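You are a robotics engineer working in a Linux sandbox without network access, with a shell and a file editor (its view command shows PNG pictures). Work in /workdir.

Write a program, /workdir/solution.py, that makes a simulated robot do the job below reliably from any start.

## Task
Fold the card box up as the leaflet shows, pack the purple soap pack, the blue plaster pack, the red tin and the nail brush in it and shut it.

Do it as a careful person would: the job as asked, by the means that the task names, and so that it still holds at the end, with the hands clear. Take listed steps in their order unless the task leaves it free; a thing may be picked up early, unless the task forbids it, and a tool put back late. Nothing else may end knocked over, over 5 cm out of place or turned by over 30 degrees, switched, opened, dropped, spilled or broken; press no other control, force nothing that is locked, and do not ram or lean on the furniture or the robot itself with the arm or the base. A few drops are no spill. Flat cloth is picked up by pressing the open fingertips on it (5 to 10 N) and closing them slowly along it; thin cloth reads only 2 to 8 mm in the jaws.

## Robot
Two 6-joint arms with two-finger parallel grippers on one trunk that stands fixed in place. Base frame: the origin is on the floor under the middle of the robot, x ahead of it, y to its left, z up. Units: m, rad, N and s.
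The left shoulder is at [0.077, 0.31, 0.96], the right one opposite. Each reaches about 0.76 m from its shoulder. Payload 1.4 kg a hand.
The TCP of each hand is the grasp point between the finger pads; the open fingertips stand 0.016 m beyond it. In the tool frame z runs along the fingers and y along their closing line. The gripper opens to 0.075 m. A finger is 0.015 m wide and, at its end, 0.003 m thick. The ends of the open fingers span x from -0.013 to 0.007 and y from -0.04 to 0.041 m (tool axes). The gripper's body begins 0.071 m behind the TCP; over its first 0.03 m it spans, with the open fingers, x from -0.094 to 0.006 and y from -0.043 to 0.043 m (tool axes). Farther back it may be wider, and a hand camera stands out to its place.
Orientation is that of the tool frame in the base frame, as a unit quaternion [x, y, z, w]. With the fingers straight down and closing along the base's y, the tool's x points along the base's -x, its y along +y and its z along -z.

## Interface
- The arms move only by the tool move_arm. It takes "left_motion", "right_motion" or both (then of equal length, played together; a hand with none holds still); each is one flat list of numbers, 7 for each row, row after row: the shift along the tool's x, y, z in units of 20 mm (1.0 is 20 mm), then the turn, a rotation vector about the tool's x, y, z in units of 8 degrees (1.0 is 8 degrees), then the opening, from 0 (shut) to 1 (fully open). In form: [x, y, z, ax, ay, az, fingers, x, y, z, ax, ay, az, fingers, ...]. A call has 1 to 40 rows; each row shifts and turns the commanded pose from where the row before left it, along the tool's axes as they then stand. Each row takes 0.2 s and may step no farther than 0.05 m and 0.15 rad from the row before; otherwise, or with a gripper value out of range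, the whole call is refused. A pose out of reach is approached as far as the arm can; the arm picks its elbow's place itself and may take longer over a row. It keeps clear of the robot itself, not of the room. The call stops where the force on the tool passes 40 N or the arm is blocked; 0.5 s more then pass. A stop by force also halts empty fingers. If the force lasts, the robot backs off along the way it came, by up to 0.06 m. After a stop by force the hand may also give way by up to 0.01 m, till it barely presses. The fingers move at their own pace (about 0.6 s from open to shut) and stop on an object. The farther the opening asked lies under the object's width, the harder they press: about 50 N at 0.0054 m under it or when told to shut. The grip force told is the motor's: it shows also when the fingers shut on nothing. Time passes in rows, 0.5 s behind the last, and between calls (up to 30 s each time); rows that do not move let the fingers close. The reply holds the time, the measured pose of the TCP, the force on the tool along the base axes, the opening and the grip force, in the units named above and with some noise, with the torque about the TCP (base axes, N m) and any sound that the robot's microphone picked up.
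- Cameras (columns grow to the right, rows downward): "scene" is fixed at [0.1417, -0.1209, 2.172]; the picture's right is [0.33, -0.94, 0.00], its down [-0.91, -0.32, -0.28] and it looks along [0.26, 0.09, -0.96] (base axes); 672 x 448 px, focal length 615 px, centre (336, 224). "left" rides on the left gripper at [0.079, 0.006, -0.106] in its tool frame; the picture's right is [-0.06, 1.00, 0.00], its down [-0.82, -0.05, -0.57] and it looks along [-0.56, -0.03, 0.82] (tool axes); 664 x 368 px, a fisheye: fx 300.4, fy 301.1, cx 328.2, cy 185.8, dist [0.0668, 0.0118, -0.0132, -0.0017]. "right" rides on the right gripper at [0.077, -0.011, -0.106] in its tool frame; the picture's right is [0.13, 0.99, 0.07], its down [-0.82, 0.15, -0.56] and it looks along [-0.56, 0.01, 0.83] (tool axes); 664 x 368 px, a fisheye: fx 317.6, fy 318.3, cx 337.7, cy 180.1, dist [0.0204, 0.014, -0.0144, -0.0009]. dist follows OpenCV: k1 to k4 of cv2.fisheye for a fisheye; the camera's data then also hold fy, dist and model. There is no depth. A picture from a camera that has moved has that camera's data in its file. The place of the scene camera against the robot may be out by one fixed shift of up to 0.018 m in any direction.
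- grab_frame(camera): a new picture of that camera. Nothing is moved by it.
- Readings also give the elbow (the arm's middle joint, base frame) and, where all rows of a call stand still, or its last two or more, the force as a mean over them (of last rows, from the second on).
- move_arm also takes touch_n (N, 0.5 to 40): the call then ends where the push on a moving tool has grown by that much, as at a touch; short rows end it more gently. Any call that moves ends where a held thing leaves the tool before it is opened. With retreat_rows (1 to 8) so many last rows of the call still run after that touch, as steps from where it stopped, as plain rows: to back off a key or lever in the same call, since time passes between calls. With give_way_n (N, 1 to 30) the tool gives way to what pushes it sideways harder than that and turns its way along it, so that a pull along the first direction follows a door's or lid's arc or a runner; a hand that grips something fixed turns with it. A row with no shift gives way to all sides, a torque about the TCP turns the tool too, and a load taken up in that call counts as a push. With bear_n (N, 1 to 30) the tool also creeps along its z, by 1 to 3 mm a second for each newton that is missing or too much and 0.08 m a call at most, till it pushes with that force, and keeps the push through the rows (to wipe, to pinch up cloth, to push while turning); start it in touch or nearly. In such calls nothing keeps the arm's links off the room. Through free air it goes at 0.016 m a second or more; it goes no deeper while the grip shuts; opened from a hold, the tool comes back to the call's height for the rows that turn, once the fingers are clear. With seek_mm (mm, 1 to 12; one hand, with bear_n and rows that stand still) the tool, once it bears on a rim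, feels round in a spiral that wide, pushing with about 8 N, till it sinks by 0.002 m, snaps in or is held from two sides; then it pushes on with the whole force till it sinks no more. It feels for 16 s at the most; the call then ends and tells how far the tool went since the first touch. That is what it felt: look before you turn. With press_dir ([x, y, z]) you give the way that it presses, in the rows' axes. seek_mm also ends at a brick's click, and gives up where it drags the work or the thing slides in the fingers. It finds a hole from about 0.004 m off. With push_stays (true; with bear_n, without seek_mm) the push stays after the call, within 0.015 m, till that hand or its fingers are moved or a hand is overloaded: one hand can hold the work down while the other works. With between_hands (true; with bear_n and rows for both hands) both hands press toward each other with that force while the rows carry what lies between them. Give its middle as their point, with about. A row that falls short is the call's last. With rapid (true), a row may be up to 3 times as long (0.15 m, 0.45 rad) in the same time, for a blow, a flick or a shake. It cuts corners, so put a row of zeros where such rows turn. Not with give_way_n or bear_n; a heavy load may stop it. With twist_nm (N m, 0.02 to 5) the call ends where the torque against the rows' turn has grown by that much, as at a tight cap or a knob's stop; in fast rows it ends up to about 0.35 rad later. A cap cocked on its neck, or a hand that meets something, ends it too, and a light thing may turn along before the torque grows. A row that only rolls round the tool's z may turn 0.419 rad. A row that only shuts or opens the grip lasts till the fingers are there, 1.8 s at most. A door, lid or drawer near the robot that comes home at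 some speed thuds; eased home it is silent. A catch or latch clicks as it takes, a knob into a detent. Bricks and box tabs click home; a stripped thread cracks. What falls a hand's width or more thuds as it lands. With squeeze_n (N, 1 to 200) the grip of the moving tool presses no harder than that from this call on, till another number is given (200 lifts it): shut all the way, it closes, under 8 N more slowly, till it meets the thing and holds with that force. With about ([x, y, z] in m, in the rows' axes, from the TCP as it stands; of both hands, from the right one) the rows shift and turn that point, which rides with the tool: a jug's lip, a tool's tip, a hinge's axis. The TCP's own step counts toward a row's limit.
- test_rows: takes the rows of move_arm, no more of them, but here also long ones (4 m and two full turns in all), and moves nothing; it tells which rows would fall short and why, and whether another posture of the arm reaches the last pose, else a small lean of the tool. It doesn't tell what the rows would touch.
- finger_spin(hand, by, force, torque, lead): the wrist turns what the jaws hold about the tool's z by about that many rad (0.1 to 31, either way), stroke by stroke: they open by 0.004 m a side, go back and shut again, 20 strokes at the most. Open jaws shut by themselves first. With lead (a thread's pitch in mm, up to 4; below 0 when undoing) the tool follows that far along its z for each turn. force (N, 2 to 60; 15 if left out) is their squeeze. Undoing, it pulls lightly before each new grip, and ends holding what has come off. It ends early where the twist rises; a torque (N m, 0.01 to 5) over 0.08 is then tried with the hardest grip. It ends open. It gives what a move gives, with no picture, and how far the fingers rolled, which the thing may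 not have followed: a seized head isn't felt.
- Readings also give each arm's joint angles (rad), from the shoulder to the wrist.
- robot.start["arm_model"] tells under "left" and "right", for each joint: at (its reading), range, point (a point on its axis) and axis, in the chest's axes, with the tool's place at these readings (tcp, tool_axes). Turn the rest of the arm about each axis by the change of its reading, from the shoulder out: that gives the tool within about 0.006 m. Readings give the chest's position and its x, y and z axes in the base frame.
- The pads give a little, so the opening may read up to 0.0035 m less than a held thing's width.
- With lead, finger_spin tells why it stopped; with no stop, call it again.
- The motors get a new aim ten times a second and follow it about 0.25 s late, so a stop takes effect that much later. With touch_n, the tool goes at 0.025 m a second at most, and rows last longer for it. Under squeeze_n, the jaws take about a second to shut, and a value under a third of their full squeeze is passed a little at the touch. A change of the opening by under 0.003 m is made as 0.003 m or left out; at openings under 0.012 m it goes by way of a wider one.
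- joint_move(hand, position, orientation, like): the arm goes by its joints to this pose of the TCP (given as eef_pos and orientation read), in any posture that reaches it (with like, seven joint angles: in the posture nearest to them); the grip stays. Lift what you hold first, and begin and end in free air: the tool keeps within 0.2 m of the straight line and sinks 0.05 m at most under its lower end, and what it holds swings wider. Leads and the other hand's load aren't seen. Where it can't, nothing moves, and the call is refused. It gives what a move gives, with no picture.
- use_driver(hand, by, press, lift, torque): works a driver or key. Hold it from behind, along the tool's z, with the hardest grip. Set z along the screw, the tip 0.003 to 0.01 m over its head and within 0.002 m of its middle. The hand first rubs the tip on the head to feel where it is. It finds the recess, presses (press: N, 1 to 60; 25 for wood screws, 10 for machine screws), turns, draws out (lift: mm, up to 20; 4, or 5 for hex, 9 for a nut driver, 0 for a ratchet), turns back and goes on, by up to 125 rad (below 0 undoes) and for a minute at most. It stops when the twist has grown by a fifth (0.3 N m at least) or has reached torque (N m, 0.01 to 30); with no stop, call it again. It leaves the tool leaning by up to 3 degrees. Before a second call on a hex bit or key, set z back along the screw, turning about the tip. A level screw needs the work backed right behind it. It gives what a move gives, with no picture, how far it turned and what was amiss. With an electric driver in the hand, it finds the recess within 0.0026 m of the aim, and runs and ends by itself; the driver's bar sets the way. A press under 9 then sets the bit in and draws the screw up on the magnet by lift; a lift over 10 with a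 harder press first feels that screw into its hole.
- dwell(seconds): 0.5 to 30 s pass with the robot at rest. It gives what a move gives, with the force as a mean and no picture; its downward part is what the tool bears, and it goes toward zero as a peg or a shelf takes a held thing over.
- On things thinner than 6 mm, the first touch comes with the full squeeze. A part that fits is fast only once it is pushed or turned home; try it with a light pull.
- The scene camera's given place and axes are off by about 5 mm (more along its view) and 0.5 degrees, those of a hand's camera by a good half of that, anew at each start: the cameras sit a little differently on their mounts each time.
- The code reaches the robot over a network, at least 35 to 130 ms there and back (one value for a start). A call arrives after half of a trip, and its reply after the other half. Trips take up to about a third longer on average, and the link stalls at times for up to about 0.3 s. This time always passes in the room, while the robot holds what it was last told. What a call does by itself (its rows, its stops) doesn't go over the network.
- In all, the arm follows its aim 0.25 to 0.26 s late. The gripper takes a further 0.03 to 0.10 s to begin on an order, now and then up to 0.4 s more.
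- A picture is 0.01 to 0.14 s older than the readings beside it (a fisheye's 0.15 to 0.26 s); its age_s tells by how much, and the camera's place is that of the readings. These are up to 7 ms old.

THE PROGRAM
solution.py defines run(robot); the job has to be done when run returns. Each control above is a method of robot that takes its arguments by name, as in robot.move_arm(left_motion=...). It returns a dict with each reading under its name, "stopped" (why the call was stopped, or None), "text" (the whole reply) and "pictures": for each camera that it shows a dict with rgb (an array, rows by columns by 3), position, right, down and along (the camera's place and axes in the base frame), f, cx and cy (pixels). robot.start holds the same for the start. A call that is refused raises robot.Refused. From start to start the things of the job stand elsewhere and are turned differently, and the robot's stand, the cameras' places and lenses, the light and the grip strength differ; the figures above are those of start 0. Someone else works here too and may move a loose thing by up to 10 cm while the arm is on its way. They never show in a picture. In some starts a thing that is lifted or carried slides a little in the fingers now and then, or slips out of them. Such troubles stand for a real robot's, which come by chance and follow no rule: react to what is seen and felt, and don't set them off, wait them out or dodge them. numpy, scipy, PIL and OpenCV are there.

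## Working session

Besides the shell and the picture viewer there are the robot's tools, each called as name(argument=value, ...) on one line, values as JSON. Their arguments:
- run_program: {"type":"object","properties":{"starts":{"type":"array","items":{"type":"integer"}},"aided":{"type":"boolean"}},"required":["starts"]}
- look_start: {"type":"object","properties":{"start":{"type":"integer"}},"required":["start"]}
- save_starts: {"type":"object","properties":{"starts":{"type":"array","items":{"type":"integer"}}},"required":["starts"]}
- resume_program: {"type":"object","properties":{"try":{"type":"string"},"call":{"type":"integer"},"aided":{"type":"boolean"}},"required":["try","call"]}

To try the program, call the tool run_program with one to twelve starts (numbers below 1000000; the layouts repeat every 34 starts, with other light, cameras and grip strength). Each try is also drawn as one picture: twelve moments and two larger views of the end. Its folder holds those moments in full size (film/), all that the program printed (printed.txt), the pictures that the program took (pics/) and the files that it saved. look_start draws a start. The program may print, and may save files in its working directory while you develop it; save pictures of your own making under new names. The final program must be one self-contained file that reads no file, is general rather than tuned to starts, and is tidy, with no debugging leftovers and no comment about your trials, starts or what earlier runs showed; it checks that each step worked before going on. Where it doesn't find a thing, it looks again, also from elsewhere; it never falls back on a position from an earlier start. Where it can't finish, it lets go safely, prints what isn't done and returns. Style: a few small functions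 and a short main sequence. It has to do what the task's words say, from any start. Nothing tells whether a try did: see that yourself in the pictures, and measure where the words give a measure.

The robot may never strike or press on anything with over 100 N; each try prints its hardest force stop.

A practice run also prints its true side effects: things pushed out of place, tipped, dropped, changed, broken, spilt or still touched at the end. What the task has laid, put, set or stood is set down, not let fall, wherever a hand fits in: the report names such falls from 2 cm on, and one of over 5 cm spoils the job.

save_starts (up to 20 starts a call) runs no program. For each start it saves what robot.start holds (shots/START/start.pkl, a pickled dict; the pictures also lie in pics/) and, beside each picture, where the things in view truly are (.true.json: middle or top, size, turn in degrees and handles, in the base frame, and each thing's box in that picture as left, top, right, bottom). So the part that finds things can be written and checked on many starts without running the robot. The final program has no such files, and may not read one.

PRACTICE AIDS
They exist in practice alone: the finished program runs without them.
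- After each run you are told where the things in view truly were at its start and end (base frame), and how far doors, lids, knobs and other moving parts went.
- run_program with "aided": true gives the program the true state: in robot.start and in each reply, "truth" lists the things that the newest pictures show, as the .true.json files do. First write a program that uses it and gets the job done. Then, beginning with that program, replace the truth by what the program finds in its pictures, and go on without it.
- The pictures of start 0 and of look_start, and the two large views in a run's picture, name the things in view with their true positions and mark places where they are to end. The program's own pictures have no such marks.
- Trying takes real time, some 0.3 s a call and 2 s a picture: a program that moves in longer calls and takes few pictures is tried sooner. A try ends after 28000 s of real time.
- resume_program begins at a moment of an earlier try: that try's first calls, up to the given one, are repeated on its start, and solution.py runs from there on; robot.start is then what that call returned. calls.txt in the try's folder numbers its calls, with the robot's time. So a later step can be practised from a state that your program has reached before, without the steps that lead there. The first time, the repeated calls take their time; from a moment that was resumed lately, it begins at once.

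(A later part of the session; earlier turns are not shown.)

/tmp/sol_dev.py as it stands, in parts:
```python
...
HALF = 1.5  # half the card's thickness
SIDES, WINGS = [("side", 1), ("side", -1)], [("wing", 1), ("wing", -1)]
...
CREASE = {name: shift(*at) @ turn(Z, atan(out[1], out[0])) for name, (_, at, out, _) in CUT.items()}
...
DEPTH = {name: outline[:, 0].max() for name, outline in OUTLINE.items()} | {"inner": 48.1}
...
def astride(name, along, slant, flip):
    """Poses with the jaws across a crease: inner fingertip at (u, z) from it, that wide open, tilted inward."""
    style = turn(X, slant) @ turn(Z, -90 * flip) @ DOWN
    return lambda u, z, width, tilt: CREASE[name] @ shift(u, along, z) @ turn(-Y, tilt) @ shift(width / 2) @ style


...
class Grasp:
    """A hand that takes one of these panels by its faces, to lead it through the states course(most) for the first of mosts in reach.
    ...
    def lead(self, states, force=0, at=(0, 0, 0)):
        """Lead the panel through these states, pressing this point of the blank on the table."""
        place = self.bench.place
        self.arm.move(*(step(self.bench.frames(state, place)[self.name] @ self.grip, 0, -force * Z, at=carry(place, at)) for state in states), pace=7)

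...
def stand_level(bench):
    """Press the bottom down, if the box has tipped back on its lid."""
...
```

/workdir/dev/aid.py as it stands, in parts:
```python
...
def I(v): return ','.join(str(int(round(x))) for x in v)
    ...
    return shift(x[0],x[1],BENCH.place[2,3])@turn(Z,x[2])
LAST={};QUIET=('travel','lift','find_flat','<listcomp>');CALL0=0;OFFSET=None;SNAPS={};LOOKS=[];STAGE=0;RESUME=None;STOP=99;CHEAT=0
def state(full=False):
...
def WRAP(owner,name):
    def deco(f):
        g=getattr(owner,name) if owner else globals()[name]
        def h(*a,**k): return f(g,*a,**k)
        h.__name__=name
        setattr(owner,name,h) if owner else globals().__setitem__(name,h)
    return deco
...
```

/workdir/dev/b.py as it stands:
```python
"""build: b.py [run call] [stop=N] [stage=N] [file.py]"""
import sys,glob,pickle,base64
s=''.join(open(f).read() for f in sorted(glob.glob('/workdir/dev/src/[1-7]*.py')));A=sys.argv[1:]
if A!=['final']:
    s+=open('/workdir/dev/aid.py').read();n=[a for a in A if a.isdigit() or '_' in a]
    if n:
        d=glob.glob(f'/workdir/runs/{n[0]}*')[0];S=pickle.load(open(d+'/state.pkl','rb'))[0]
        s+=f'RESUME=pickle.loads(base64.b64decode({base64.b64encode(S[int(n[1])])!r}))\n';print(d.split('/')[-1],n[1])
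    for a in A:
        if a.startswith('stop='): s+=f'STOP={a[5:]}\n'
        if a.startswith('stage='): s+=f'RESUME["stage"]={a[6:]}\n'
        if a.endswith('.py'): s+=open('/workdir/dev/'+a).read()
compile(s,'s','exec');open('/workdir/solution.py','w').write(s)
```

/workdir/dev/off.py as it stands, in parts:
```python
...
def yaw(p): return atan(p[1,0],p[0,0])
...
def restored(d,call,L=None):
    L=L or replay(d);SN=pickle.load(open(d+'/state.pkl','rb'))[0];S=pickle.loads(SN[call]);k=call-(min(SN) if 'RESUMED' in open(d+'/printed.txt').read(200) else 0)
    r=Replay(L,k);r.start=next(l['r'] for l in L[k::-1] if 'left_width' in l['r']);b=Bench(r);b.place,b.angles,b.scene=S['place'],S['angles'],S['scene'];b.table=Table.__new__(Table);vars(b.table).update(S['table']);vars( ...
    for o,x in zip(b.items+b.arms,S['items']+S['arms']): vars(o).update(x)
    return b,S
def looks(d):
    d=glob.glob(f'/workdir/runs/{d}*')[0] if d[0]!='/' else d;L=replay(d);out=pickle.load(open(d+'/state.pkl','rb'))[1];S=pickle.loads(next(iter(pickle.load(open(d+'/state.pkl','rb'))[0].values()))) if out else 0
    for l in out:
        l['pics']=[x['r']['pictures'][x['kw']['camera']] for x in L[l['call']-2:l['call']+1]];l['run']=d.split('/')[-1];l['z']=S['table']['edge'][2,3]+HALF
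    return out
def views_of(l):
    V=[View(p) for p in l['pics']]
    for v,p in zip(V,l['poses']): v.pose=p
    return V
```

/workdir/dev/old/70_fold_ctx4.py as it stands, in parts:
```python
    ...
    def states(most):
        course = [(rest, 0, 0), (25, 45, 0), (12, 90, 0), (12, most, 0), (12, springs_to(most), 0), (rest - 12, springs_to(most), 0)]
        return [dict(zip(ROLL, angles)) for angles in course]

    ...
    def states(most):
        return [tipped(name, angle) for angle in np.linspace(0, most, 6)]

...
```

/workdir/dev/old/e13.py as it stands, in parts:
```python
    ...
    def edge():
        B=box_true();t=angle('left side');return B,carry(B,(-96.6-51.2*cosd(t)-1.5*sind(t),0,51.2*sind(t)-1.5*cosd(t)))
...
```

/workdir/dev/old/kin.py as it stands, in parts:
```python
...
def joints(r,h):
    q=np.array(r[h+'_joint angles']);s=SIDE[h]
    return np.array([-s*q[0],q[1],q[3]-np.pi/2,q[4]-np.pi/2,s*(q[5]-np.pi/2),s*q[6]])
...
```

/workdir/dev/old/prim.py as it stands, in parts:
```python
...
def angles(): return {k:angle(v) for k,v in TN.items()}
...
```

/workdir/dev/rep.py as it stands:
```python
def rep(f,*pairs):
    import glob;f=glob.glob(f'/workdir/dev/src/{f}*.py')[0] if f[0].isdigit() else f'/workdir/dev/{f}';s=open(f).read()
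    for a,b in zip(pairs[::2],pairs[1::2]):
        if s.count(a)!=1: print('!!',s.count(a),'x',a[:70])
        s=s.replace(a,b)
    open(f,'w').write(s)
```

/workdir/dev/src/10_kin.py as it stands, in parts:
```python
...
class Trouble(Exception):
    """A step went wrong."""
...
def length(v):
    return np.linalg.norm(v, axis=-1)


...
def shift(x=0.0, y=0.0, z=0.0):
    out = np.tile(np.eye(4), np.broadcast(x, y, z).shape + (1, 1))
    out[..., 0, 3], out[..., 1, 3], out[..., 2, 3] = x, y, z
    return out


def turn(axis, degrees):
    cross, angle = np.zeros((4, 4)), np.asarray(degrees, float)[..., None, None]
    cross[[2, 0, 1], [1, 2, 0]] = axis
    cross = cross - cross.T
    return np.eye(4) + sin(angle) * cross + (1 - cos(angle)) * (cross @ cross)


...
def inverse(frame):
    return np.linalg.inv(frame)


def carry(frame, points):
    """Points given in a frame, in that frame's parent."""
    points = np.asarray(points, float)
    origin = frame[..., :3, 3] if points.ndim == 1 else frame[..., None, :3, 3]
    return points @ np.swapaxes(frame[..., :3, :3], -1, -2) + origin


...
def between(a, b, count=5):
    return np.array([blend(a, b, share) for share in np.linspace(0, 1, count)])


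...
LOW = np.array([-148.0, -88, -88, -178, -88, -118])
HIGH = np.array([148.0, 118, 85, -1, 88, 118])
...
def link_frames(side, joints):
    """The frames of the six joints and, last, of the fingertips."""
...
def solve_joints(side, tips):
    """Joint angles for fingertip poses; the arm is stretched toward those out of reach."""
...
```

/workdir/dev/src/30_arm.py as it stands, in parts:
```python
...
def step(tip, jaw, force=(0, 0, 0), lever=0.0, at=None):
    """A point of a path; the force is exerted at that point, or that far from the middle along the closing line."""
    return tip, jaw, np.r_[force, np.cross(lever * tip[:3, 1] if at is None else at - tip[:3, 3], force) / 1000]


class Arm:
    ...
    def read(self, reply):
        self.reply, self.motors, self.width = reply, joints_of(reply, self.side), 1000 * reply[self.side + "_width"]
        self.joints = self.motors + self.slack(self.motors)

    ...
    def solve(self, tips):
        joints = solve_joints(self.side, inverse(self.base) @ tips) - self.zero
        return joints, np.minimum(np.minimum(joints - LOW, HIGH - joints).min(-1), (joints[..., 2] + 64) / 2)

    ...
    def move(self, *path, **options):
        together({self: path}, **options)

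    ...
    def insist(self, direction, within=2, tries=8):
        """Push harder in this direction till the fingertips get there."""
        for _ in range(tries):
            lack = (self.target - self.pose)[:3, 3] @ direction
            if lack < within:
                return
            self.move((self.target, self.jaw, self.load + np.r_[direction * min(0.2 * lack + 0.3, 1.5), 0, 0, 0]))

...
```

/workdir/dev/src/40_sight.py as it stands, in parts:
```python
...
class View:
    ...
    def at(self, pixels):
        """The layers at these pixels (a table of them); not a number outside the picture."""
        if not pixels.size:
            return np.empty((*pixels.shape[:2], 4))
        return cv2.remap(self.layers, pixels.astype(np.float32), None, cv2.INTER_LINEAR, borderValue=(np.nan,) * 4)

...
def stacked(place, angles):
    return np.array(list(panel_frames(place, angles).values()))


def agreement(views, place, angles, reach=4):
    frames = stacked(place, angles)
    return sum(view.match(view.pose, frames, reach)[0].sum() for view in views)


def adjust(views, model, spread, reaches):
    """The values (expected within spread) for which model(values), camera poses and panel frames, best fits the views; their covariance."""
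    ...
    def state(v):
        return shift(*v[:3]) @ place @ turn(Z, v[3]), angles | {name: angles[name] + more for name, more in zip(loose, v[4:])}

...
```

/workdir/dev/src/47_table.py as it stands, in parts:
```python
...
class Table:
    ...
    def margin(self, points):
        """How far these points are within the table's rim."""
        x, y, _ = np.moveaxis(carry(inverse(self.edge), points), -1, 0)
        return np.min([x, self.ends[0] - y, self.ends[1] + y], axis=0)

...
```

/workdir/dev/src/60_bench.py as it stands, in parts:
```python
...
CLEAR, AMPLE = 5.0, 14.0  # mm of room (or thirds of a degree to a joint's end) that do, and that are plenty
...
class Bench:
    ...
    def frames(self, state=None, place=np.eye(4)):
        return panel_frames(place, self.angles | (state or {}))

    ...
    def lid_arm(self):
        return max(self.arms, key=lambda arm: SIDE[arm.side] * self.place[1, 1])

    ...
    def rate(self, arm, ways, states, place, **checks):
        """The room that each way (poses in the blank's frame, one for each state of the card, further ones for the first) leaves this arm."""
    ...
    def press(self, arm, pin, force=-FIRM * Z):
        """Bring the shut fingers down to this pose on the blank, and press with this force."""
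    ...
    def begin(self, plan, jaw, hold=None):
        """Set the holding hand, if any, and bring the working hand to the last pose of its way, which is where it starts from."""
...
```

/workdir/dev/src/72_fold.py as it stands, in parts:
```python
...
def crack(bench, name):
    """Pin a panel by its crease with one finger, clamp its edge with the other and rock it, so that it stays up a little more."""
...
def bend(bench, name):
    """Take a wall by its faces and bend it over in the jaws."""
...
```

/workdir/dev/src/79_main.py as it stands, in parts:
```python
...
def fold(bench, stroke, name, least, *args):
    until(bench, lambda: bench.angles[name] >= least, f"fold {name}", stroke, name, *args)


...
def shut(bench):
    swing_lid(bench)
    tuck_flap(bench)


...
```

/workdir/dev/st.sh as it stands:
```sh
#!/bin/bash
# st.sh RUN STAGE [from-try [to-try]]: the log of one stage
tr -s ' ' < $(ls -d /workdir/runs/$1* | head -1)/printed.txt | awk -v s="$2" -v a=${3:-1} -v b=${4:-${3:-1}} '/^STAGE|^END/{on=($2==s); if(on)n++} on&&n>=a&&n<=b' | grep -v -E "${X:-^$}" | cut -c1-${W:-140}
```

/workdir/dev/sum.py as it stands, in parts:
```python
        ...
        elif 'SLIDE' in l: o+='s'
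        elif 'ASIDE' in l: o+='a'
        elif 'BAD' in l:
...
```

View /workdir/v/m.png

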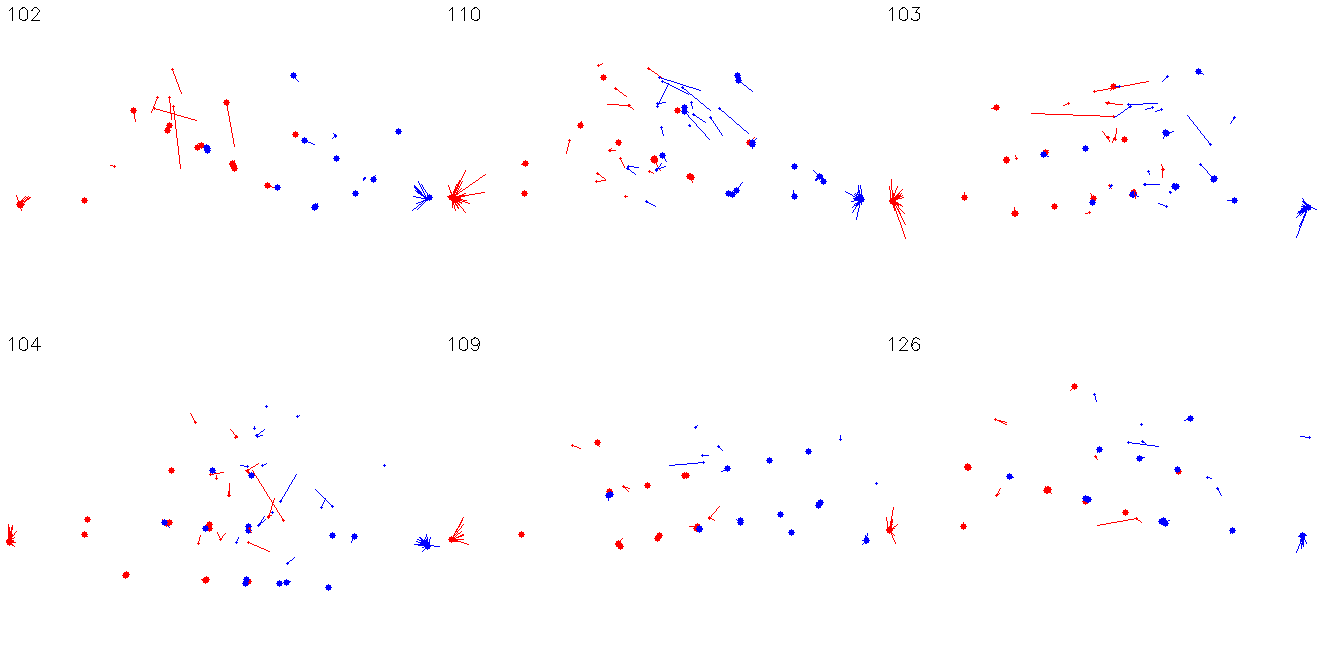

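```bash
cd /workdir/dev; cat > /tmp/a.py <<'E'
exec(open('/workdir/dev/off.py').read())
for n,s in ((102,'left'),(110,'right')):
    run=f'090_start{n}';d=glob.glob(f'/workdir/runs/{run}*')[0];SN=pickle.load(open(d+'/state.pkl','rb'))[0];S=pickle.loads(SN[sorted(SN)[2]]);A={a['side']:a for a in S['arms']};O=inverse(S['offset'])
    for o in pickle.load(open(f'/tmp/shots_{run}.pkl','rb')):
        if o['side']!=s or not(o['survey'] or o['k']<260 and abs(o['joints'][1])>5): continue
        a=A[s];T=O@a['base']@link_frames(s,o['joints']+a['zero'])[-1];Tt=O@o['cam']@inverse(o['mount']@a['mount']);R=link_frames(s,o['motors'])[-1]
        print(o['k'],R[:3,3].round().astype(int),'model',(T-R)[:3,3].round().astype(int),'true',(Tt-R)[:3,3].round().astype(int),'dj',solve_joints(s,inverse(O@a['base'])@Tt)-o['joints']-a['zero'])
E
./py /tmp/a.py | tr -s ' '
```

```text
7 [ 316 302 1005] model [-3 -1 4] true [-3 -1 5] dj [-0.1 0.3 -0.5 0.3 0. 0.3]
13 [ 302 458 1004] model [ 4 -14 0] true [ 6 -17 -2] dj [-0.7 -0.1 0.7 -0.9 -0. 0.9]
16 [511 187 950] model [1 1 4] true [-2 1 3] dj [-0.1 -0.9 1.9 -1. -0. 0.1]
19 [522 -32 830] model [ 2 14 -1] true [-10 12 -3] dj [-0.9 -3.2 6.3 -3.2 0.1 0.6]
22 [468 109 892] model [-2 6 -4] true [-1 7 -5] dj [-0. 0. 0.1 -0.3 0.1 0.1]
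25 [426 28 833] model [ 6 11 -13] true [ 6 12 -13] dj [ 0.2 0. 0.4 -0.8 -0.1 0.1]
28 [379 -48 831] model [11 20 -8] true [12 20 -8] dj [-0. 0.2 0.1 -0.5 0.1 -0. ]
31 [422 31 890] model [ 4 17 2] true [ 4 17 2] dj [ 0. 0. -0.1 0.1 -0.1 0. ]
34 [375 -47 950] model [13 19 6] true [13 18 6] dj [-0.1 0.2 -0.1 0. 0.2 0.2]
37 [ 440 -186 835] model [10 17 -9] true [11 17 -9] dj [ 0.1 -0.2 0.4 -0.4 -0.1 -0.3]
40 [ 333 -125 954] model [ 5 21 -7] true [ 5 19 -7] dj [-0.1 0.7 -1.1 0.8 -0.1 0.3]
43 [377 -47 951] model [ 1 13 2] true [ 1 14 2] dj [ 0.2 0. -0. 0.2 -0.2 -0.2]
46 [381 -48 954] model [ 4 16 -13] true [ 5 16 -12] dj [ 0. 0. -0.2 0.2 -0.1 0.1]
49 [474 110 831] model [3 0 2] true [2 1 2] dj [ 0. -0.2 0.4 -0.4 0. 0. ]
92 [ 304 463 1009] model [ 5 -16 -1] true [ 7 -19 -4] dj [-0.8 -0.2 1. -1. 0.1 0.9]
116 [602 92 819] model [-1 8 -5] true [-8 6 -4] dj [-0.5 -1.4 2.4 -1. 0.3 0.3]
141 [542 102 813] model [-3 7 2] true [-9 6 1] dj [-0.4 -1.3 2.5 -1. 0.3 0.6]
165 [391 230 812] model [-3 3 7] true [-2 4 8] dj [ 0.2 0.1 -0.5 0.7 0. -0.3]
194 [543 131 812] model [-4 4 2] true [-8 6 1] dj [-0. -1.1 2.1 -0.9 0.3 0.4]
219 [514 132 813] model [ 0 10 5] true [-3 -1 -1] dj [-1.1 2.2 -2.7 1.5 -0.7 1. ]
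245 [518 89 803] model [ 2 11 6] true [-16 10 1] dj [-0.6 -7.4 15.5 -8.4 -1.3 0.1]
8 [ 317 -300 1003] model [-4 -1 10] true [-3 -1 9] dj [-0. 0.5 -0.3 -0. 0.2 0.1]
16 [ 384 -302 1009] model [-5 -1 4] true [-4 0 3] dj [ 0.1 0.1 0. -0.1 0. -0. ]
61 [ 305 -463 1005] model [ 1 12 6] true [ 3 13 4] dj [ 0.4 0.3 0.2 -0.5 -0. -0.4]
64 [ 571 -169 963] model [-1 -7 0] true [ -4 -11 -1] dj [-0.5 -1.6 3. -1.6 0.4 0.2]
67 [ 575 -173 843] model [ 4 0 -2] true [ 3 -1 -2] dj [-0.1 -0. 0.1 0.1 0.2 0.2]
70 [ 350 -368 902] model [ 7 11 3] true [ 9 13 3] dj [ 0.7 -0.2 0.2 -0.9 -0.2 -1.4]
73 [ 427 -205 844] model [ 5 -4 -7] true [ 6 -5 -6] dj [-0.3 -0.3 -0.4 0.8 0.2 0.2]
76 [ 316 -156 961] model [ 9 -16 6] true [ 11 -18 6] dj [-0.9 -0.6 0.3 -0.6 0.5 1.2]
79 [ 350 -370 901] model [-3 3 5] true [-2 4 4] dj [ 0.1 0.3 -0. -0.3 0.1 0.1]
82 [ 423 -206 904] model [ 5 -1 17] true [ 3 -1 16] dj [-0. -0.3 0.6 -0.3 0. 0.3]
85 [ 318 -156 963] model [ -3 -10 8] true [-3 -8 8] dj [ 0.4 0. 0.1 -0.2 -0.1 -0.3]
88 [ 316 -156 965] model [ 3 0 -2] true [ 2 1 -2] dj [ 0.4 -0.2 0.1 -0.2 -0.3 -0.4]
91 [389 11 846] model [ 12 -19 -2] true [ 10 -20 -2] dj [ 0.1 -0.6 0.9 -0.9 0.1 0.5]
94 [501 -44 847] model [ -1 -13 7] true [ -9 -20 7] dj [-0.3 -4.3 8.1 -3.7 0.2 -0.5]
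97 [497 -44 962] model [ 12 -12 8] true [ 11 -13 8] dj [ 0.1 -1. 1.9 -0.9 0. 0. ]
118 [ 350 -355 818] model [ 0 4 17] true [ 0 4 18] dj [ 0.1 -0.3 0.1 0. -0.1 -0.1]
124 [ 351 -354 818] model [ 0 4 16] true [ 0 4 18] dj [ 0.1 -0.3 0.1 0. -0.1 -0.1]
149 [ 505 -120 822] model [ 1 -13 10] true [ -6 -21 9] dj [-0.8 -3.6 6.8 -3.5 0.4 0.2]
173 [ 486 -100 817] model [ 1 -14 10] true [ -4 -17 10] dj [-0.2 -2. 3.7 -1.8 0.4 0.1]
200 [492 -61 818] model [ 1 -15 7] true [ -1 -18 6] dj [-0.4 -1. 2. -0.9 0.4 0.4]
231 [466 -53 834] model [ 2 -15 2] true [ 2 -15 5] dj [ 0. -0.1 -0.4 0.6 0.1 0.3]
245 [551 -37 831] model [ 1 -15 2] true [ -5 -22 2] dj [-0.5 -3.1 5.7 -2.5 0.1 0. ]
259 [353 87 838] model [ 18 -17 1] true [ 16 -20 3] dj [ 0. -1.1 1.5 -0.9 0.3 0.6]
```

```bash
cd /workdir/dev; cat > /tmp/a.py <<'E'
exec(open('/workdir/dev/off.py').read())
seen=set()
for d in sorted(glob.glob('/workdir/runs/0[78]*'))[::-1]:
    try:
        if 'RESUMED' in open(d+'/printed.txt').read(300) or d.split('_')[-1] in seen: continue
        SN=pickle.load(open(d+'/state.pkl','rb'))[0];S=pickle.loads(SN[min(SN)]);seen.add(d.split('_')[-1])
        print(os.path.basename(d),max(SN),*[a['zero'][3:] for a in S['arms']])
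    except Exception as e: pass
d='/workdir/runs/090_start102';L=pickle.load(open(d+'/log.pkl','rb'));b,S=restored(d,259,L)
print(b.table.edge[:3,3],yaw(b.table.edge))
for tgt in ((420,60,170),(420,60,180),(400,70,-170),(360,76,-164)):
  place=shift(*tgt[:2],b.place[2,3])@turn(Z,tgt[2]);course=between(np.eye(4),inverse(b.place)@place)
  for name,arm in (("flap", b.lid_arm()), ("inner", b.lid_arm().other)):
    ways=[]
    for along,slant,flip,tilt in product((-60, 0, 60) if name == "flap" else (-80, 0, 80), range(-45, 46, 15), (1, -1), (-8, -20)):
        pose = astride(name, along, slant, flip);ways.append([*(course @ pose(DEPTH[name], -HALF, -50, tilt)), pose(DEPTH[name] + 14, 70, -50, tilt)])
    ways=np.array(ways);print(tgt,name,b.rate(arm,ways,[{}]*6,b.place,fingers=False).max(),arm.solve(b.place@ways)[1].min(-1).max(),b.table.margin(b.place[:3,3]))
E
./py /tmp/a.py | tr -s ' '
```

```text
089_start110 486 [ 0.9 -1.1 -0.4] [ 5.3 -0.1 1.9]
089_start104 93 [-1.4 0.9 4.1] [-1.6 -3.2 -2.4]
089_start103 94 [ 1.1 -1.3 0.6] [-2.1 1.5 2.1]
085_start111 540 [ 2.1 -1.1 -2. ] [-2.1 -1.6 -0.7]
085_start108 404 [0.9 0.4 1.7] [0.6 1.8 2. ]
085_start107 583 [ 3.4 -0.5 -1. ] [-2.5 1.5 -2.2]
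085_start105 239 [ 0.5 -0.7 0.7] [-1.9 1.4 1. ]
074_start84 432 [ 1.3 -0.9 1.5] [-3. -1.5 1.8]
074_start73 535 [ 3.7 -0.5 -0.8] [-2.6 1.5 -2.1]
072_start70 243 [-1.4 0.9 4. ] [-1.5 -3.2 -2.9]
[357.5 0. 744.6] -3.5
(420, 60, 170) flap 14.0 38.907460934050015 -2.926882279845586
(420, 60, 170) inner 14.0 35.08909410248914 -2.926882279845586
(420, 60, 180) flap 14.0 41.408141198586065 -2.926882279845586
(420, 60, 180) inner 14.0 38.00548707054484 -2.926882279845586
(400, 70, -170) flap 14.0 47.671378177559156 -2.926882279845586
(400, 70, -170) inner 14.0 42.97133813815793 -2.926882279845586
(360, 76, -164) flap 14.0 47.67371129742565 -2.926882279845586
(360, 76, -164) inner 14.0 43.84541603677066 -2.926882279845586
```

```bash
cd /workdir/dev; cat src/78_shut.py; for s in 103 104 110; do W=150 ./st.sh 090_start$s 25 | tail -1; done; W=150 ./st.sh 090_start110 26 1 7 | grep "li~"; for s in 103 104 110; do grep chose /workdir/runs/090_start$s/printed.txt | awk '{t+=$NF} END{print t}'; done
```

```text
# ---------------------------------------------------------------- shutting

SWING = [{"back": 90, "lid": angle} for angle in (30, 45, 58)]


def swing_lid(bench):
    """One hand braces the front wall. The other, wide open, pushes the back wall up with one finger and tips the lid over with the other."""
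    arm, frames = bench.lid_arm(), bench.frames()
    lid = np.linspace(frames["lid"][:3, 3], frames["flap"][:3, 3])
    low = lid[-1, 2] < 125
    start = lid[-1, 1] - 30 if low else lid[lid[:, 2] < 125, 1].max() + 30
    jaws = [73] * 4 + [73 * (not low)] * 3

    def plough(lean, slant, flip):
        course = [(84, 35, lean), (84, 35, 54), (84, 35, 42), (start + 25 - 100 * low, 35, lean)]
        course += [(start + back, z, lean) for back, z in ((25 * (not low), 35), (55, 35), (70, 70))]
        return [shift(0, y, z) @ turn(Z, 90) @ turn(Y, tilt) @ turn(X, slant) @ shift(-jaw / 2) @ turn(Z, -90 * flip) @ DOWN
                for (y, z, tilt), jaw in zip(course, jaws)]

    def brace(lean, slant, heading):
        tip = shift(0, -86, 25) @ turn(Z, -90) @ turn(Y, lean) @ turn(X, slant) @ turn(Z, heading) @ DOWN
        return [tip] * len(SWING) + [shift(0, -out, up) @ tip for out, up in ((20, 0), (40, 125))]

    plan = bench.choose(product((62, 70), range(-40, 41, 20), (1, -1)), plough, SWING, lambda lean, slant, flip: abs(slant) / 10 - lean / 3, [arm])
    prop = bench.choose(product((35, 50), (-20, 0, 20), range(-180, 180, 30)), brace, SWING, lambda lean, slant, heading: abs(slant) / 10,
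                        [arm.other], False)
    bench.begin(prop, 0)
    bench.approach(arm, plan.way[-1], jaws[-1])
    (*_, stop, before, over), tips, back = bench.place @ prop.way, bench.place @ plan.way, bench.place[:3, 1]
    arm.other.move(step(before, 0), step(stop, 0), pace=10)
    arm.move(*(step(tip, jaw) for tip, jaw in zip(tips[:2:-1], jaws[:2:-1])), pace=12)
    bench.angles |= SWING[-1]
    for tip in tips[:3]:
        together({arm: [step(tip, 73, -3.5 * back)], arm.other: [step(stop, 0, 3 * back)]}, pace=6)
    together({arm: [step(arm.target, 73, -2 * Z)], arm.other: [step(stop, 0)]}, pace=6)
    arm.other.move(step(before, 0), step(over, 0), pace=10)


def tuck_flap(bench):
    """The free hand rests one fingertip on the lid and leads the flap in behind the front wall with the other.
    Then it turns that finger away and presses the lid down flush."""
    backstop = bench.lid_arm()
    points = [(62, 35, 0, 28, 60), (66, 6, 0, 28, 60), (72, 6, 0, 28, 60), (78, 6, 0, 28, 60), (80, 6, 0, 22, 66), (80, 6, 0, 10, 74),
              (82, 6, 0, -8, 74), (90, 6, 0, -12, 74), (90, 6, 50, -12, 74), (56, 45, 30, 28, 60)]

    def way(pitch, flip):
        return [bench.frames({"back": 90, "lid": lid, "flap": 0})["flap"] @ shift(out - 65.5, 0, -HALF - up) @ turn(-Y, 90 + lean)
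                @ shift(z=-jaw / 2) @ clasp(0, 0, 180 + pitch, flip) for lid, out, up, lean, jaw in points]

    plan = bench.choose(product(range(-30, 31, 15), (1, -1)), way, [{"lid": point[0]} for point in points], lambda pitch, flip: abs(pitch) / 10,
                        [backstop.other], False)
    arm = plan.arm
    bench.approach(arm, plan.way[-1], 60)
    back = bench.place[:3, 1]
    for tip, (lid, out, _, lean, jaw) in zip(bench.place @ plan.way, points[:-2]):
        squeeze = (out < 10) * (4 if lean > 25 else 2) * back
        together({arm: [step(tip, jaw, squeeze - (lid - 58) / 8 * Z)], backstop: [step(backstop.target, 73, -squeeze)]}, pace=6)
        if lid == 66:
            arm.insist(back, 3, 3)
    arm.insist(-Z, 1)
    bench.robot.dwell(seconds=30)
    bench.angles |= {"back": 88, "lid": 92, "flap": 88}
    together({arm: [step(bench.place @ plan.way[-2], 74)], backstop: [step(backstop.target, 73)]}, pace=8)
    backstop.release(60, 73)
    bench.end(plan, "lid")


def press_lid(bench):
    """Press the lid down flush with the walls."""
    idle = bench.lid_arm()
    pin = bench.find_pin(idle.other, [(0, -45, 52)], [FLAT], bench.place)[1]
    bench.press(idle.other, pin, 0 * Z)
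    idle.other.insist(-Z, 1)
    bench.robot.dwell(seconds=30)
    bench.angles |= {"lid": 92, "flap": 88}
    bench.end(Plan(0, idle, None, None, pin), "lid")
 look #854 moved -2,-3/0 z743.3 li~89 err 0,-1/-0.2 li=89(95) e++=84(90) e-+=84(90) 2s
 look #734 moved -1,-1/0 z756.0 li~92 err -1,1/0.0 2s
 look #877 moved 2,2/-0 z761.7 li~89 err 1,2/-0.6 li=89(95) e++=85(90) e-+=86(92) 3s
 look #891 moved 2,4/0 z762.0 li~89 err 2,2/-0.6 li=89(95) e++=85(90) e-+=85(92) 3s
 look #905 moved 2,3/0 z762.0 li~89 err 2,2/-0.6 li=89(95) e++=85(90) e-+=85(92) 3s
 look #919 moved 2,4/0 z762.0 li~89 err 2,2/-0.7 li=89(95) e++=85(90) e-+=84(92) 3s
 look #933 moved 2,4/0 z761.9 li~89 err 2,2/-0.6 li=89(95) e++=85(90) e-+=85(92) 4s
 look #947 moved 2,3/0 z761.9 li~89 err 2,1/-0.6 li=89(95) e++=85(90) e-+=85(92) 3s
 look #961 moved 2,4/0 z761.8 li~89 err 2,2/-0.6 li=89(95) e++=85(90) e-+=85(92) 3s
 look #975 moved 2,4/0 z761.9 li~89 err 2,2/-0.6 li=89(95) e++=85(90) e-+=85(92) 3s
308
229
186
```

```bash
cd /workdir/dev; cp -r src old/src5; cat > /tmp/ed.py <<'E'
import sys;sys.path.insert(0,'/workdir/dev')
from rep import rep
rep('72','(1, -1), (46, 54, 62))','(1, -1), (46, 55))',
'''def tipped(name, angle):''','''def raise_side(bench, name):
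    if bench.angles[name] < 40:
        crack(bench, name)
    if bench.angles[name] > 26:
        bend(bench, name)


def tipped(name, angle):''',
'''    walls, at = [side for side in SIDES if side != name], carry(CREASE[name], 45 * X if name in SIDES else 58 * X)
    spots = carry(CREASE[name], [(22, along, HALF) for along in (0, 30, -30, 55, -55)]).tolist() if name in SIDES else ()
''','''    walls, at, spots = [side for side in SIDES if side != name], carry(CREASE[name], 45 * X if name in SIDES else 58 * X), ()
    if name in SIDES:
        bench.angles[name], spots = 0, carry(CREASE[name], [(18, along, HALF) for along in (0, 30, -30, 55, -55)]).tolist()
''',
'''on=at, spots=spots)
    grasp.lead(grasp.states[1:], 1 if spots else 3, at)
''','''on=at, spots=spots)
    if spots:
        bench.press(grasp.arm.other, grasp.plan.pin)
    grasp.lead(grasp.states[1:], (1, 3, 4, 4, 4) if spots else 3, CREASE[name][:3, 3] if spots else at)
''',
'''    stand_level(bench)
    grasp = Grasp(bench, [name], 22, (0, 25 * name[1]) if name in WINGS else (-30, 0, 30), lambda _: states,
''','''    stand_level(bench)
    grasp = Grasp(bench, [name], 22, (0, 25 * name[1]) if name in WINGS else (-30, 0, 30), lambda _: states, pinned=True,
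''')
rep('70','''    arm.move(at(14, 0, 0 * Z), at(14, 0, -3.5 * Z), pace=5)
''','''    arm.move(at(14, 0, 0 * Z), at(14, 0, -3.5 * Z), pace=5)
    arm.insist(-Z, 1.5, 3)
''',
'''    The jaws come turned as for the first state, and fold the panel that far as they shut."""

    def __init__(self, bench, names, bite, alongs, course, mosts=(0,), may_slide=True, **needs):''',
'''    The jaws come turned as for the first state, and fold the panel that far as they shut. If pinned, the other hand holds the blank before that."""

    def __init__(self, bench, names, bite, alongs, course, mosts=(0,), may_slide=True, pinned=False, **needs):''',
'''        bench.begin(self.plan, jaw)
''','''        bench.begin(self.plan if pinned else self.plan._replace(pin=None), jaw)
''',
'''        place = self.bench.place
        self.arm.move(*(step(self.bench.frames(state, place)[self.name] @ self.grip, 0, -force * Z, at=carry(place, at)) for state in states), pace=7)
''','''        tips = [self.bench.frames(state, self.bench.place)[self.name] @ self.grip for state in states]
        self.arm.move(*(step(tip, 0, -down * Z, at=carry(self.bench.place, at)) for tip, down in zip(tips, force * np.ones(len(tips)))), pace=7)
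''')
rep('60','on=(0, 0, 0), spots=()):','on=(), spots=()):',
'''            score = np.minimum(score, min(self.table.margin(carry(place, on)).min(), self.table.margin(place[:3, 3]) - 30 * may_slide))
''','''            footing = self.table.margin(place[:3, 3]) - 30 if may_slide else AMPLE
            score = np.minimum(score, self.table.margin(carry(place, np.reshape(on, (-1, 3)))).min(initial=footing))
''',
'''        if length(((self.place - place) @ tip)[:3, 3]) > 20:
            raise Trouble("the box has moved")
''','''        if length(((self.place - place) @ tip)[:3, 3]) > 22:
            raise Trouble("the box has moved")
        self.place = trimmed(self.views[0], self.place, self.angles)
''')
rep('40','''def guesses(name):''','''def trimmed(view, place, angles):
    """The blank's place as this view alone has it, if that fits much better: far out, an arm is off by more than its calibration tells."""
    off = adjust([view], lambda v: ([view.pose], stacked(shift(*v) @ place, angles)), np.array([6, 6, 1.5]), (24, 24, 12, 6, 3))[0]
    return max(place, shift(*off) @ place, key=lambda at: agreement([view], at, angles) + 20 * (at is place))


def guesses(name):''')
rep('30','''        return joints, np.minimum(np.minimum(joints - LOW, HIGH - joints).min(-1), (joints[..., 2] + 64) / 2)
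''','''        elbow = (joints[..., 2] + 64) / 2
        elbow -= np.clip(elbow, 0, 3 * max(abs(self.zero[3]) - 2, 0))  # the larger an arm's errors, the less it is trusted when stretched
        return joints, np.minimum(np.minimum(joints - LOW, HIGH - joints).min(-1), elbow)
''')
rep('79','''    fold(bench, crack, far, 27)
    fold(bench, bend, far, 66)
''','''    fold(bench, raise_side, far, 66)
''','> 177','> 174')
E
./py /tmp/ed.py; sed -i 's/SNAPS={};LOOKS=\[\];STAGE=0/SNAPS={};LOOKS=[];STAGE=1/' aid.py; cat >> aid.py <<'E'
@WRAP(None,'trimmed')
def _(g,v,p,a):
    r=g(v,p,a)
    if r is not p: print(' TRIM',I((inverse(p)@r)[:3,3]))
    return r
E
sed -i "s/elif 'ASIDE' in l: o+='a'/elif 'ASIDE' in l: o+='a'\n        elif 'TRIM' in l: o+='T('+w[1]+')'/" sum.py
cat > /tmp/a.py <<'E'
exec(open('/workdir/dev/off.py').read())
for run in sys.argv[1:]:
    o=[];n=0
    for l in looks(run):
        if abs(l['poses'][0][1,3])>330 and l['poses'][0][2,3]>1090: continue
        v=views_of(l)[0];p=trimmed(v,l['p1'],l['a1']);n+=1
        if p is not l['p1']: o.append((l['no'],(p-l['p1'])[:3,3].round(),int(agreement([v],l['p1'],l['a1'])),int(agreement([v],p,l['a1']))))
    print(run,n,o)
E
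./py /tmp/a.py 090_start102 090_start110 090_start109 & ./py /tmp/a.py 090_start103 090_start104 090_start126 085_start107; wait
```

```text
090_start102 10 [(247, array([18.,  8.,  1.]), -26, 25)]
090_start110 59 [(829, array([-1., -7., -2.]), 18, 60)]
090_start109 12 []
090_start103 76 [(424, array([ 1., -1.,  0.]), 87, 119), (539, array([-2.,  2.,  2.]), 146, 168), (692, array([-2., -2., -1.]), 215, 240)]
090_start104 45 [(535, array([0., 2., 3.]), 51, 74), (558, array([1., 1., 3.]), 49, 92)]
090_start126 13 []
085_start107 51 [(176, array([ 3., -0.,  0.]), 32, 61), (240, array([9., 1., 0.]), -14, 19), (378, array([ 3., -1.,  0.]), 15, 47), (552, array([-1., 13.,  0.]), 63, 87), (588, array([ 1.,  1., -1.]), 68, 91)]
```

```bash
cd /workdir/dev; cat src/75_pack.py src/45_items.py; cat d.sh
```

```text
# ---------------------------------------------------------------- packing

SLOTS = {"nail brush": (-32, 46, 0), "tin": (50, 42, 0), "plaster pack": (33, -28, 0), "soap pack": (-44, -25, 90)}  # x, y and turn in the box
GENTLE = 8  # N of squeeze
HANDY = 490  # how far from a shoulder a thing can be taken from straight above
APART = 45  # mm that a thing has to lie off the blank


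def handy(points):
    return np.min([length((points - shoulder(side))[..., :2]) for side in SIDE], axis=0) < HANDY


def plan_carry(bench, item, goals, place, askew):
    """A plan, for the blank at this place, to bring an item to the first of these goals that can be reached; or None.
    The jaws may come askew by some angles, since they turn the item as they shut."""
    others = [other for other in bench.items if other is not item]
    tops = np.concatenate([card_points(bench.frames())] + [carry(inverse(place), other.top()) for other in others])
    turns = [(yaw, 0) for yaw in range(0, 360, 20)] if item.name == "tin" else list(product((0, 180), askew))
    yaw, off, lean, sway = np.array([(*how, lean, sway) for how, lean, sway in product(turns, range(-70, 71, 10), (-8, 0, 8))]).T
    holds = shift(z=7 + 30 * abs(sin(sway))) @ turn(X, sway) @ shift(z=6) @ turn(-Y, lean) @ shift(z=-6) @ DOWN
    picks = inverse(place) @ item.place @ turn(Z, yaw + off) @ holds
    fingers = carry(place @ picks, np.outer((0.5, -0.5), item.wide * Y))
    cramped = np.maximum(12 - np.min([other.distance(fingers) for other in others], axis=(0, 2)), 0)
    score = np.array([bench.rate(arm, picks[:, None], [{}], place) for arm in bench.arms])
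    order = np.argsort(abs(lean) / 10 + abs(sway) / 3 + abs(off) / 3 + 2 * cramped - score, axis=None)
    for a, k in zip(*np.unravel_index(order[score.flat[order] > 2], score.shape)):
        arm, drops = bench.arms[a], goals @ holds[k]
        for drop in drops[bench.rate(arm, drops[:, None], [{}], place) > CLEAR][:8]:
            line = between(picks[k], drop, 9)
            near = length(tops[:, None, :2] - line[:, :2, 3]) < 50 + length((line[1] - line[0])[:2, 3])
            way = np.array([picks[k], *shift(z=(tops[:, 2:] * near).max(0) + 18) @ line, drop, picks[k] @ shift(z=-95)])
            if bench.rate(arm, way[None], [{}], place)[0] > 2:
                return Plan(AMPLE, arm, inverse(holds[k]), way, None)
    return None


def set_down(bench, item, goals, askew=(0,)):
    """Pick an item up, after a close look at it, and set it down at one of these goals in the blank's frame."""
    for looked in (False, True):
        plan = plan_carry(bench, item, goals, bench.place, askew)
        if not plan:
            raise Trouble(f"no hand can carry the {item.name}")
        arm = plan.arm
        bench.park(arm.other)
        bench.travel(arm, bench.place @ plan.way[-1], item.wide)
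        if not looked:
            bench.look(arm)
            if not item.measure(bench.views[:1], stacked(bench.place, bench.angles)):
                item.place = None
                raise Trouble(f"the {item.name} isn't where it was")
    pick, *flight, drop, _ = bench.place @ plan.way
    arm.move(step(shift(z=TALL + 5) @ pick, item.wide), pace=15)
    arm.move(step(pick, item.wide), pace=10)
    arm.grip(0, GENTLE)
    item.place = None
    for path, pace, slack in (([step(tip, 0) for tip in flight], 20, 12), ([step(drop, 0, -Z)], 8, item.size[1] - 8)):
        if abs(arm.width - item.size[1]) > slack:
            raise Trouble(f"the {item.name} is not in the hand")
        arm.move(*path, pace=pace)
    item.place = drop @ plan.option
    arm.grip(arm.width + 9)
    arm.move(step(shift(z=65) @ drop, arm.jaw), pace=14)


def free_spots(bench, item):
    """Spots on the table where this item would be easy to take."""
    spots = carry(bench.table.edge, ground((200, 0, 0), (200, 560), 20)).reshape(-1, 3)
    room = [bench.table.margin(spots), bench.table.distance(spots) - 40, spots[:, 0] - PLATE[0] - 40]
    return spots[handy(spots) & (np.min(room + [other.distance(spots) - 20 for other in bench.items if other is not item], axis=0) > 55)]


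def draw_near(bench, item):
    """Press the fingertips on an item that lies too far off to be gripped, and draw it nearer along the table."""
    start = item.place[:3, 3]
    lanes = np.linspace(start, free_spots(bench, item), 8)[1:]
    room = [card_distance(lanes, bench.frames(place=bench.place))] + [other.distance(lanes) for other in bench.items if other is not item]
    move = shift(*lanes[-1, np.argmin(length(lanes[-1] - start) - 5 * np.minimum(np.min(room, axis=(0, 1)), 50))] - start)
    arm = min(bench.arms, key=lambda arm: length(carry(move, start) - shoulder(arm.side)))

    def way(*stance):
        tip = arm.stance(start + (TALL - 2) * Z, *stance)
        return inverse(bench.place) @ [tip, move @ tip, shift(z=50) @ move @ tip, shift(z=60) @ tip]

    plan = bench.choose(STANCES, way, [{}], lambda lean, sway, roll: lean / 10 + abs(sway) / 10 + abs(roll) / 50, [arm], False)
    bench.begin(plan, 16)
    first, last = bench.place @ plan.way[:2]
    place, item.place = item.place, None
    arm.move(step(first, 16), step(first, 16, -4 * Z), step(last, 16, 2.5 * unit(move[:3, 3]) - 4 * Z), pace=8)
    arm.lift(50)
    item.place = move @ place


def set_aside(bench, item, places):
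    """Put an item where it is easy to take, well away from the blank in these places."""
    spots, askew = free_spots(bench, item), range(-36, 37, 12)
    gaps = np.min([card_distance(spots, panel_frames(place, {})) for place in (*places, bench.home())], axis=0)
    order = np.argsort(length(spots - item.place[:3, 3]) / 5 - np.minimum(gaps, 180))
    spots = spots[order[gaps[order] > APART + 45]][::3]
    goals = (shift(*spots.T)[:, None] @ turn(Z, range(0, 360, 30))).reshape(-1, 4, 4)
    if not plan_carry(bench, item, inverse(bench.place) @ goals, bench.place, askew):
        draw_near(bench, item)
    set_down(bench, item, inverse(bench.place) @ goals, askew)


def clear_table(bench, places):
    """Set aside what lies too near to the blank in these places."""
    for item in bench.items:
        if not item.packed and min(card_distance(item.top(), bench.frames(place=place)).min() for place in places) < APART:
            set_aside(bench, item, places)


def slots(item):
    x, y, yaw = SLOTS[item.name]
    return shift(x, y, HALF) @ turn(Z, yaw + np.arange(0, 360, 30 if item.name == "tin" else 180))


def pack(bench, item):
    """Put an item into the box. What lies far off is fetched nearer first, and the box is slid to where all of it can be put in."""
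    loose = [other for other in bench.items if not other.packed]

    def suits(place):
        return AMPLE * all(plan_carry(bench, other, slots(other), place, (0,)) for other in loose)

    stand_level(bench)
    for other in loose:
        if not handy(other.place[:3, 3]) and not plan_carry(bench, other, slots(other), bench.place, (0,)):
            set_aside(bench, other, [bench.place])
    if not suits(bench.place):
        slide(bench, bench.better_place(suits))
    set_down(bench, item, slots(item))
    item.packed = True


# ---------------------------------------------------------------- the things to pack

TALL = 22
KINDS = {  # usual length and width, and a test of how much greener, warmer and brighter than the table a spot is
    "soap pack": ((73, 47), lambda green, warm, bright: (green < -0.72) & (warm > -0.55) & (warm < 0.1 - 0.35 * green) & (bright < 0)),
    "plaster pack": ((74, 47), lambda green, warm, bright: (warm < -0.6) & (green > 0.8 * warm)),
    "tin": ((51, 51), lambda green, warm, bright: (green < -0.75) & (warm > 0.1 - 0.45 * green)),
    "nail brush": ((82, 32), lambda green, warm, bright: (warm - green > 0.3) & (warm > 0.02) & (green > -0.7) & (bright + warm > -0.1)),
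}
COMPASS = np.array([cos(np.arange(360)), sin(np.arange(360))])


def ground(middle, across, pitch):
    """A level mesh of points."""
    x, y = np.meshgrid(*(np.arange(-half, half + 1, pitch) for half in across), indexing="ij")
    return np.dstack([x, y, 0 * x]) + middle


def table_colour(view, height):
    spots = view.at(view.pixels(ground((500, 0, height), (250, 450), 10))).reshape(-1, 4)
    spots = spots[spots[:, BRIGHT] > 4]
    return np.median(spots[spots[:, RED] <= 0.6 * np.percentile(spots[:, RED], 3)], axis=0) if len(spots) else np.nan


def tints(view, points):
    """How much greener, warmer and brighter than the table these points look."""
    return np.moveaxis(view.at(view.pixels(points)) - table_colour(view, points[0, 0, 2]), -1, 0)[:3]


class Item:
    """A thing to pack: its place (the middle of its foot, x along it) and its size."""

    def __init__(self, name):
        self.name, self.place, self.packed = name, None, False
        self.size, self.test = np.array(KINDS[name][0]), KINDS[name][1]

    def seek(self, views, points, free):
        """Find it among the free ones of these points, which are at half its height: as a spot of its colour amid the table's."""
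        own, table = np.zeros((2, *free.shape))
        for view in views:
            green, warm, bright = tints(view, points)
            own += cv2.morphologyEx(np.uint8(self.test(green, warm, bright)), cv2.MORPH_CLOSE, np.ones((5, 5)))
            table += np.hypot(green, warm) < 0.16
        share = (own - table) * free / (own + table + 1)
        score = gaussian_filter(share, 3.5) - 0.5 * gaussian_filter(share, 10)
        score *= gaussian_filter(1.0 * (table > own), 12) > 0.3
        self.place = shift(*points.reshape(-1, 3)[np.argmax(score)] - TALL / 2 * Z)
        return score.max() > 0.15

    def measure(self, views, frames):
        """Take its outline from the nearest view that shows it whole. The card's frames tell what isn't the brush."""
        points = ground(self.place[:3, 3], (75, 75), 1)
        for view in sorted(views, key=lambda view: length(view.pose[:3, 3] - self.place[:3, 3]) / view.lens["f"]):
            eye, mask = view.pose[:3, 3], self.test(*tints(view, points))
            mask[mask] = np.isinf(first_hit(eye, points[mask], frames, 2)).all(0)
            mask = cv2.morphologyEx(cv2.morphologyEx(np.uint8(mask), cv2.MORPH_CLOSE, np.ones((5, 5))), cv2.MORPH_OPEN, np.ones((4, 4)))
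            labels = cv2.connectedComponents(mask)[1]
            counts = np.bincount(labels[50:100, 50:100].ravel())[1:]
            if not counts.any():
                continue
            support = ((points[labels == 1 + np.argmax(counts)] - eye)[:, :2] @ COMPASS).max(0)
            low = 12 if self.name == "tin" else 0  # only its lid is red
            support = 2 + np.minimum(*(support * (1 - z / (eye[2] - self.place[2, 3])) for z in (low, TALL - 1)))
            width = support + np.roll(support, 180)
            yaw = np.argmin(width + 1.2 * np.roll(width, -90))
            size = np.array([width[yaw], width[yaw - 90]])
            if (abs(size - KINDS[self.name][0]) < (12, 9)).all():
                self.place, self.size = shift(*eye[:2] + COMPASS @ support / 180, self.place[2, 3]) @ turn(Z, yaw), size
                return True
        return False

    @property
    def wide(self):
        """How far the jaws open to go over it."""
        return min(self.size[1] + 34, JAW)

    def top(self):
        return carry(self.place, [(*self.size * share, TALL) for share in product((-0.5, 0, 0.5), repeat=2)])

    def distance(self, points):
        local, corner = carry(inverse(self.place), points), np.r_[self.size, 2 * TALL] / 2
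        return length(local - np.clip(local, -corner, corner))
#!/bin/bash
cd /workdir/dev; export OMP_NUM_THREADS=1; (seq 0 33 | xargs -P2 -n1 timeout 400 python3 dry.py) | sort -n > /tmp/dry.txt
```

```bash
cd /workdir/dev; cat > /tmp/ed.py <<'E'
import sys;sys.path.insert(0,'/workdir/dev')
from rep import rep
rep('60','''        self.place = trimmed(self.views[0], self.place, self.angles)
''','''        if arm.joints[2] < -15:
            self.place = trimmed(self.views[0], self.place, self.angles)
''')
E
./py /tmp/ed.py; W=150 ./st.sh 090_start110 23 1 2; W=150 ./st.sh 090_start103 21 1 2; ./py b.py; timeout 500 ./py dry.py 7
```

```text
STAGE 23 pack tin t1840 #779 box=430,55/161 fr=90 ri=81 in=98 ba=25 li=-1 fl=58 s+=91 w+=95 e++=89 e+-=90 s-=89 w-=104 e-+=92 e--=90
 look #784 moved 0,3/-1 z761.7 err 0,3/-0.2 2s
 set_down #786 tin=710,345,757/163 |l -164,-298,29 e-1,1,-3 F-1,-1,-3 w74.5
 set_down #787 |l -160,-298,0 e3,1,-5 F-1,0,-1 w74.5
 grip #788 |l -161,-299,0 e2,0,-6 F0,0,0 w0.0
pack the tin: the tin is not in the hand
 withdraw #789 |l -163,-296,-1 e-2,3,-1 F0,0,0 w20.0
 withdraw #790 |l -130,-287,75 e2,-1,-1 F-1,0,-2 w75.1
 look #795 moved 1,-2/0 z761.6 fr~90 ri~82 in~97 ba~24 fl~58 s+~90 w+~94 e++~87 e+-~90 s-~90 w-~105 e-+~91 e--~90 err -1,1/0.5 7s
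STAGE 23 pack tin t1869 #795 box=430,55/161 fr=90 ri=81 in=98 ba=25 li=-1 fl=58 s+=91 w+=95 e++=89 e+-=90 s-=89 w-=104 e-+=92 e--=90
 look #815 moved -1,-1/0 z761.6 err -1,0/-0.0 1s
 set_down #817 |l -175,-368,28 e1,-2,-5 F-1,0,-1 w75.1
 set_down #818 |l -173,-367,3 e3,-2,-3 F-2,0,-3 w75.1
 grip #819 tin=711,348,757/163 |l -174,-368,0 e2,-3,-6 F-1,0,-1 w49.7
 set_down #820 tin=372,29,859/129t1 |l 46,41,102 e0,-2,3 F-2,1,-3 w49.7
 set_down #821 box=429,54/161t6 s+=92 soap=469,55,772/-109t6 plas=405,96,763/-18t6 tin=371,28,767/129t1 |l 47,44,10 e0,0,0 F-1,0,-2 w49.7
 grip #822 box=421,51/158 s+=91 soap=462,49,762/-112 plas=400,93,760/-21 tin=366,28,760/127 |l 46,44,10 e-1,0,0 F0,0,-1 w58.6
 set_down #823 box=420,51/158 soap=461,49,761/-112 tin=366,28,760/126 |l 45,43,74 e-2,-1,-1 F0,0,0 w58.6
STAGE 21 pack soap t1589 #692 box=421,-58/-6t34 fr=90 ri=82 in=97 ba=34 fl=58 s+=89 w+=102 e++=84 e+-=90 s-=91 w-=104 e-+=90 e--=90
 look #697 moved 1,1/-0 z741.6 err 2,-13/-0.0 2s
 press #698 box=420,-72/-6 |r -2,0,13 e-2,0,0 F0,0,-1 w1.3
 press #699 |r -2,-1,3 e-2,-1,1 F0,0,-3 w1.3
 look #705 moved -2,-1/0 z741.6 err 0,0/-0.3 2s
 ASIDE tin 708,268/153
 chose draw_near l 50 0 0 sc14 0s
 look #710 moved 0,-2/0 z742.3 err 0,-2/0.2 2s
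 draw_near #711 tin=707,274,751/-13 |l 57,364,3 e-18,-3,-16 F-1,0,-3 w16.0
pack the soap pack: no hand can carry the tin
 withdraw #713 |l 55,362,50 e-1,-1,-1 F0,0,0 w35.8
 withdraw #714 |l 13,359,116 e3,-1,-1 F-3,0,3 w74.6
 look #719 moved -1,4/-0 z741.6 fr~90 ri~82 in~97 ba~32 fl~61 s+~90 w+~102 e++~85 e+-~90 s-~90 w-~103 e-+~87 e--~90 err -1,1/-0.2 7s
STAGE 21 pack soap t1642 #719 box=420,-72/-6 fr=90 ri=82 in=97 ba=34 fl=58 s+=89 w+=102 e++=84 e+-=90 s-=91 w-=104 e-+=90 e--=90
 look #724 moved 1,-4/0 z742.3 err 0,-2/0.1 2s
 set_down #726 |l 43,492,29 e-5,-1,-4 F0,0,2 w74.6
 set_down #727 |l 45,492,5 e-3,-1,-1 F0,0,2 w74.6
 grip #728 soap=519,410,752/1 |l 44,492,3 e-3,-1,-3 F0,0,3 w48.0
 set_down #729 soap=370,-97,823/-96 |l -47,-26,74 e-3,0,-5 F0,0,0 w48.0
 set_down #730 soap=368,-94,755/-96 |l -48,-23,6 e-4,3,-3 F1,0,-2 w48.0
 grip #731 |l -47,-25,4 e-3,1,-5 F0,0,-2 w57.0
 set_down #732 |l -46,-26,70 e-2,0,-4 F0,0,2 w57.0
7 1s (nail) [raise s+>400,-120/2] (soap) CRASH raise s+ [('slide', 125), ('shove', 41), ('approach', 180)] IndexError('list index out of range')
```

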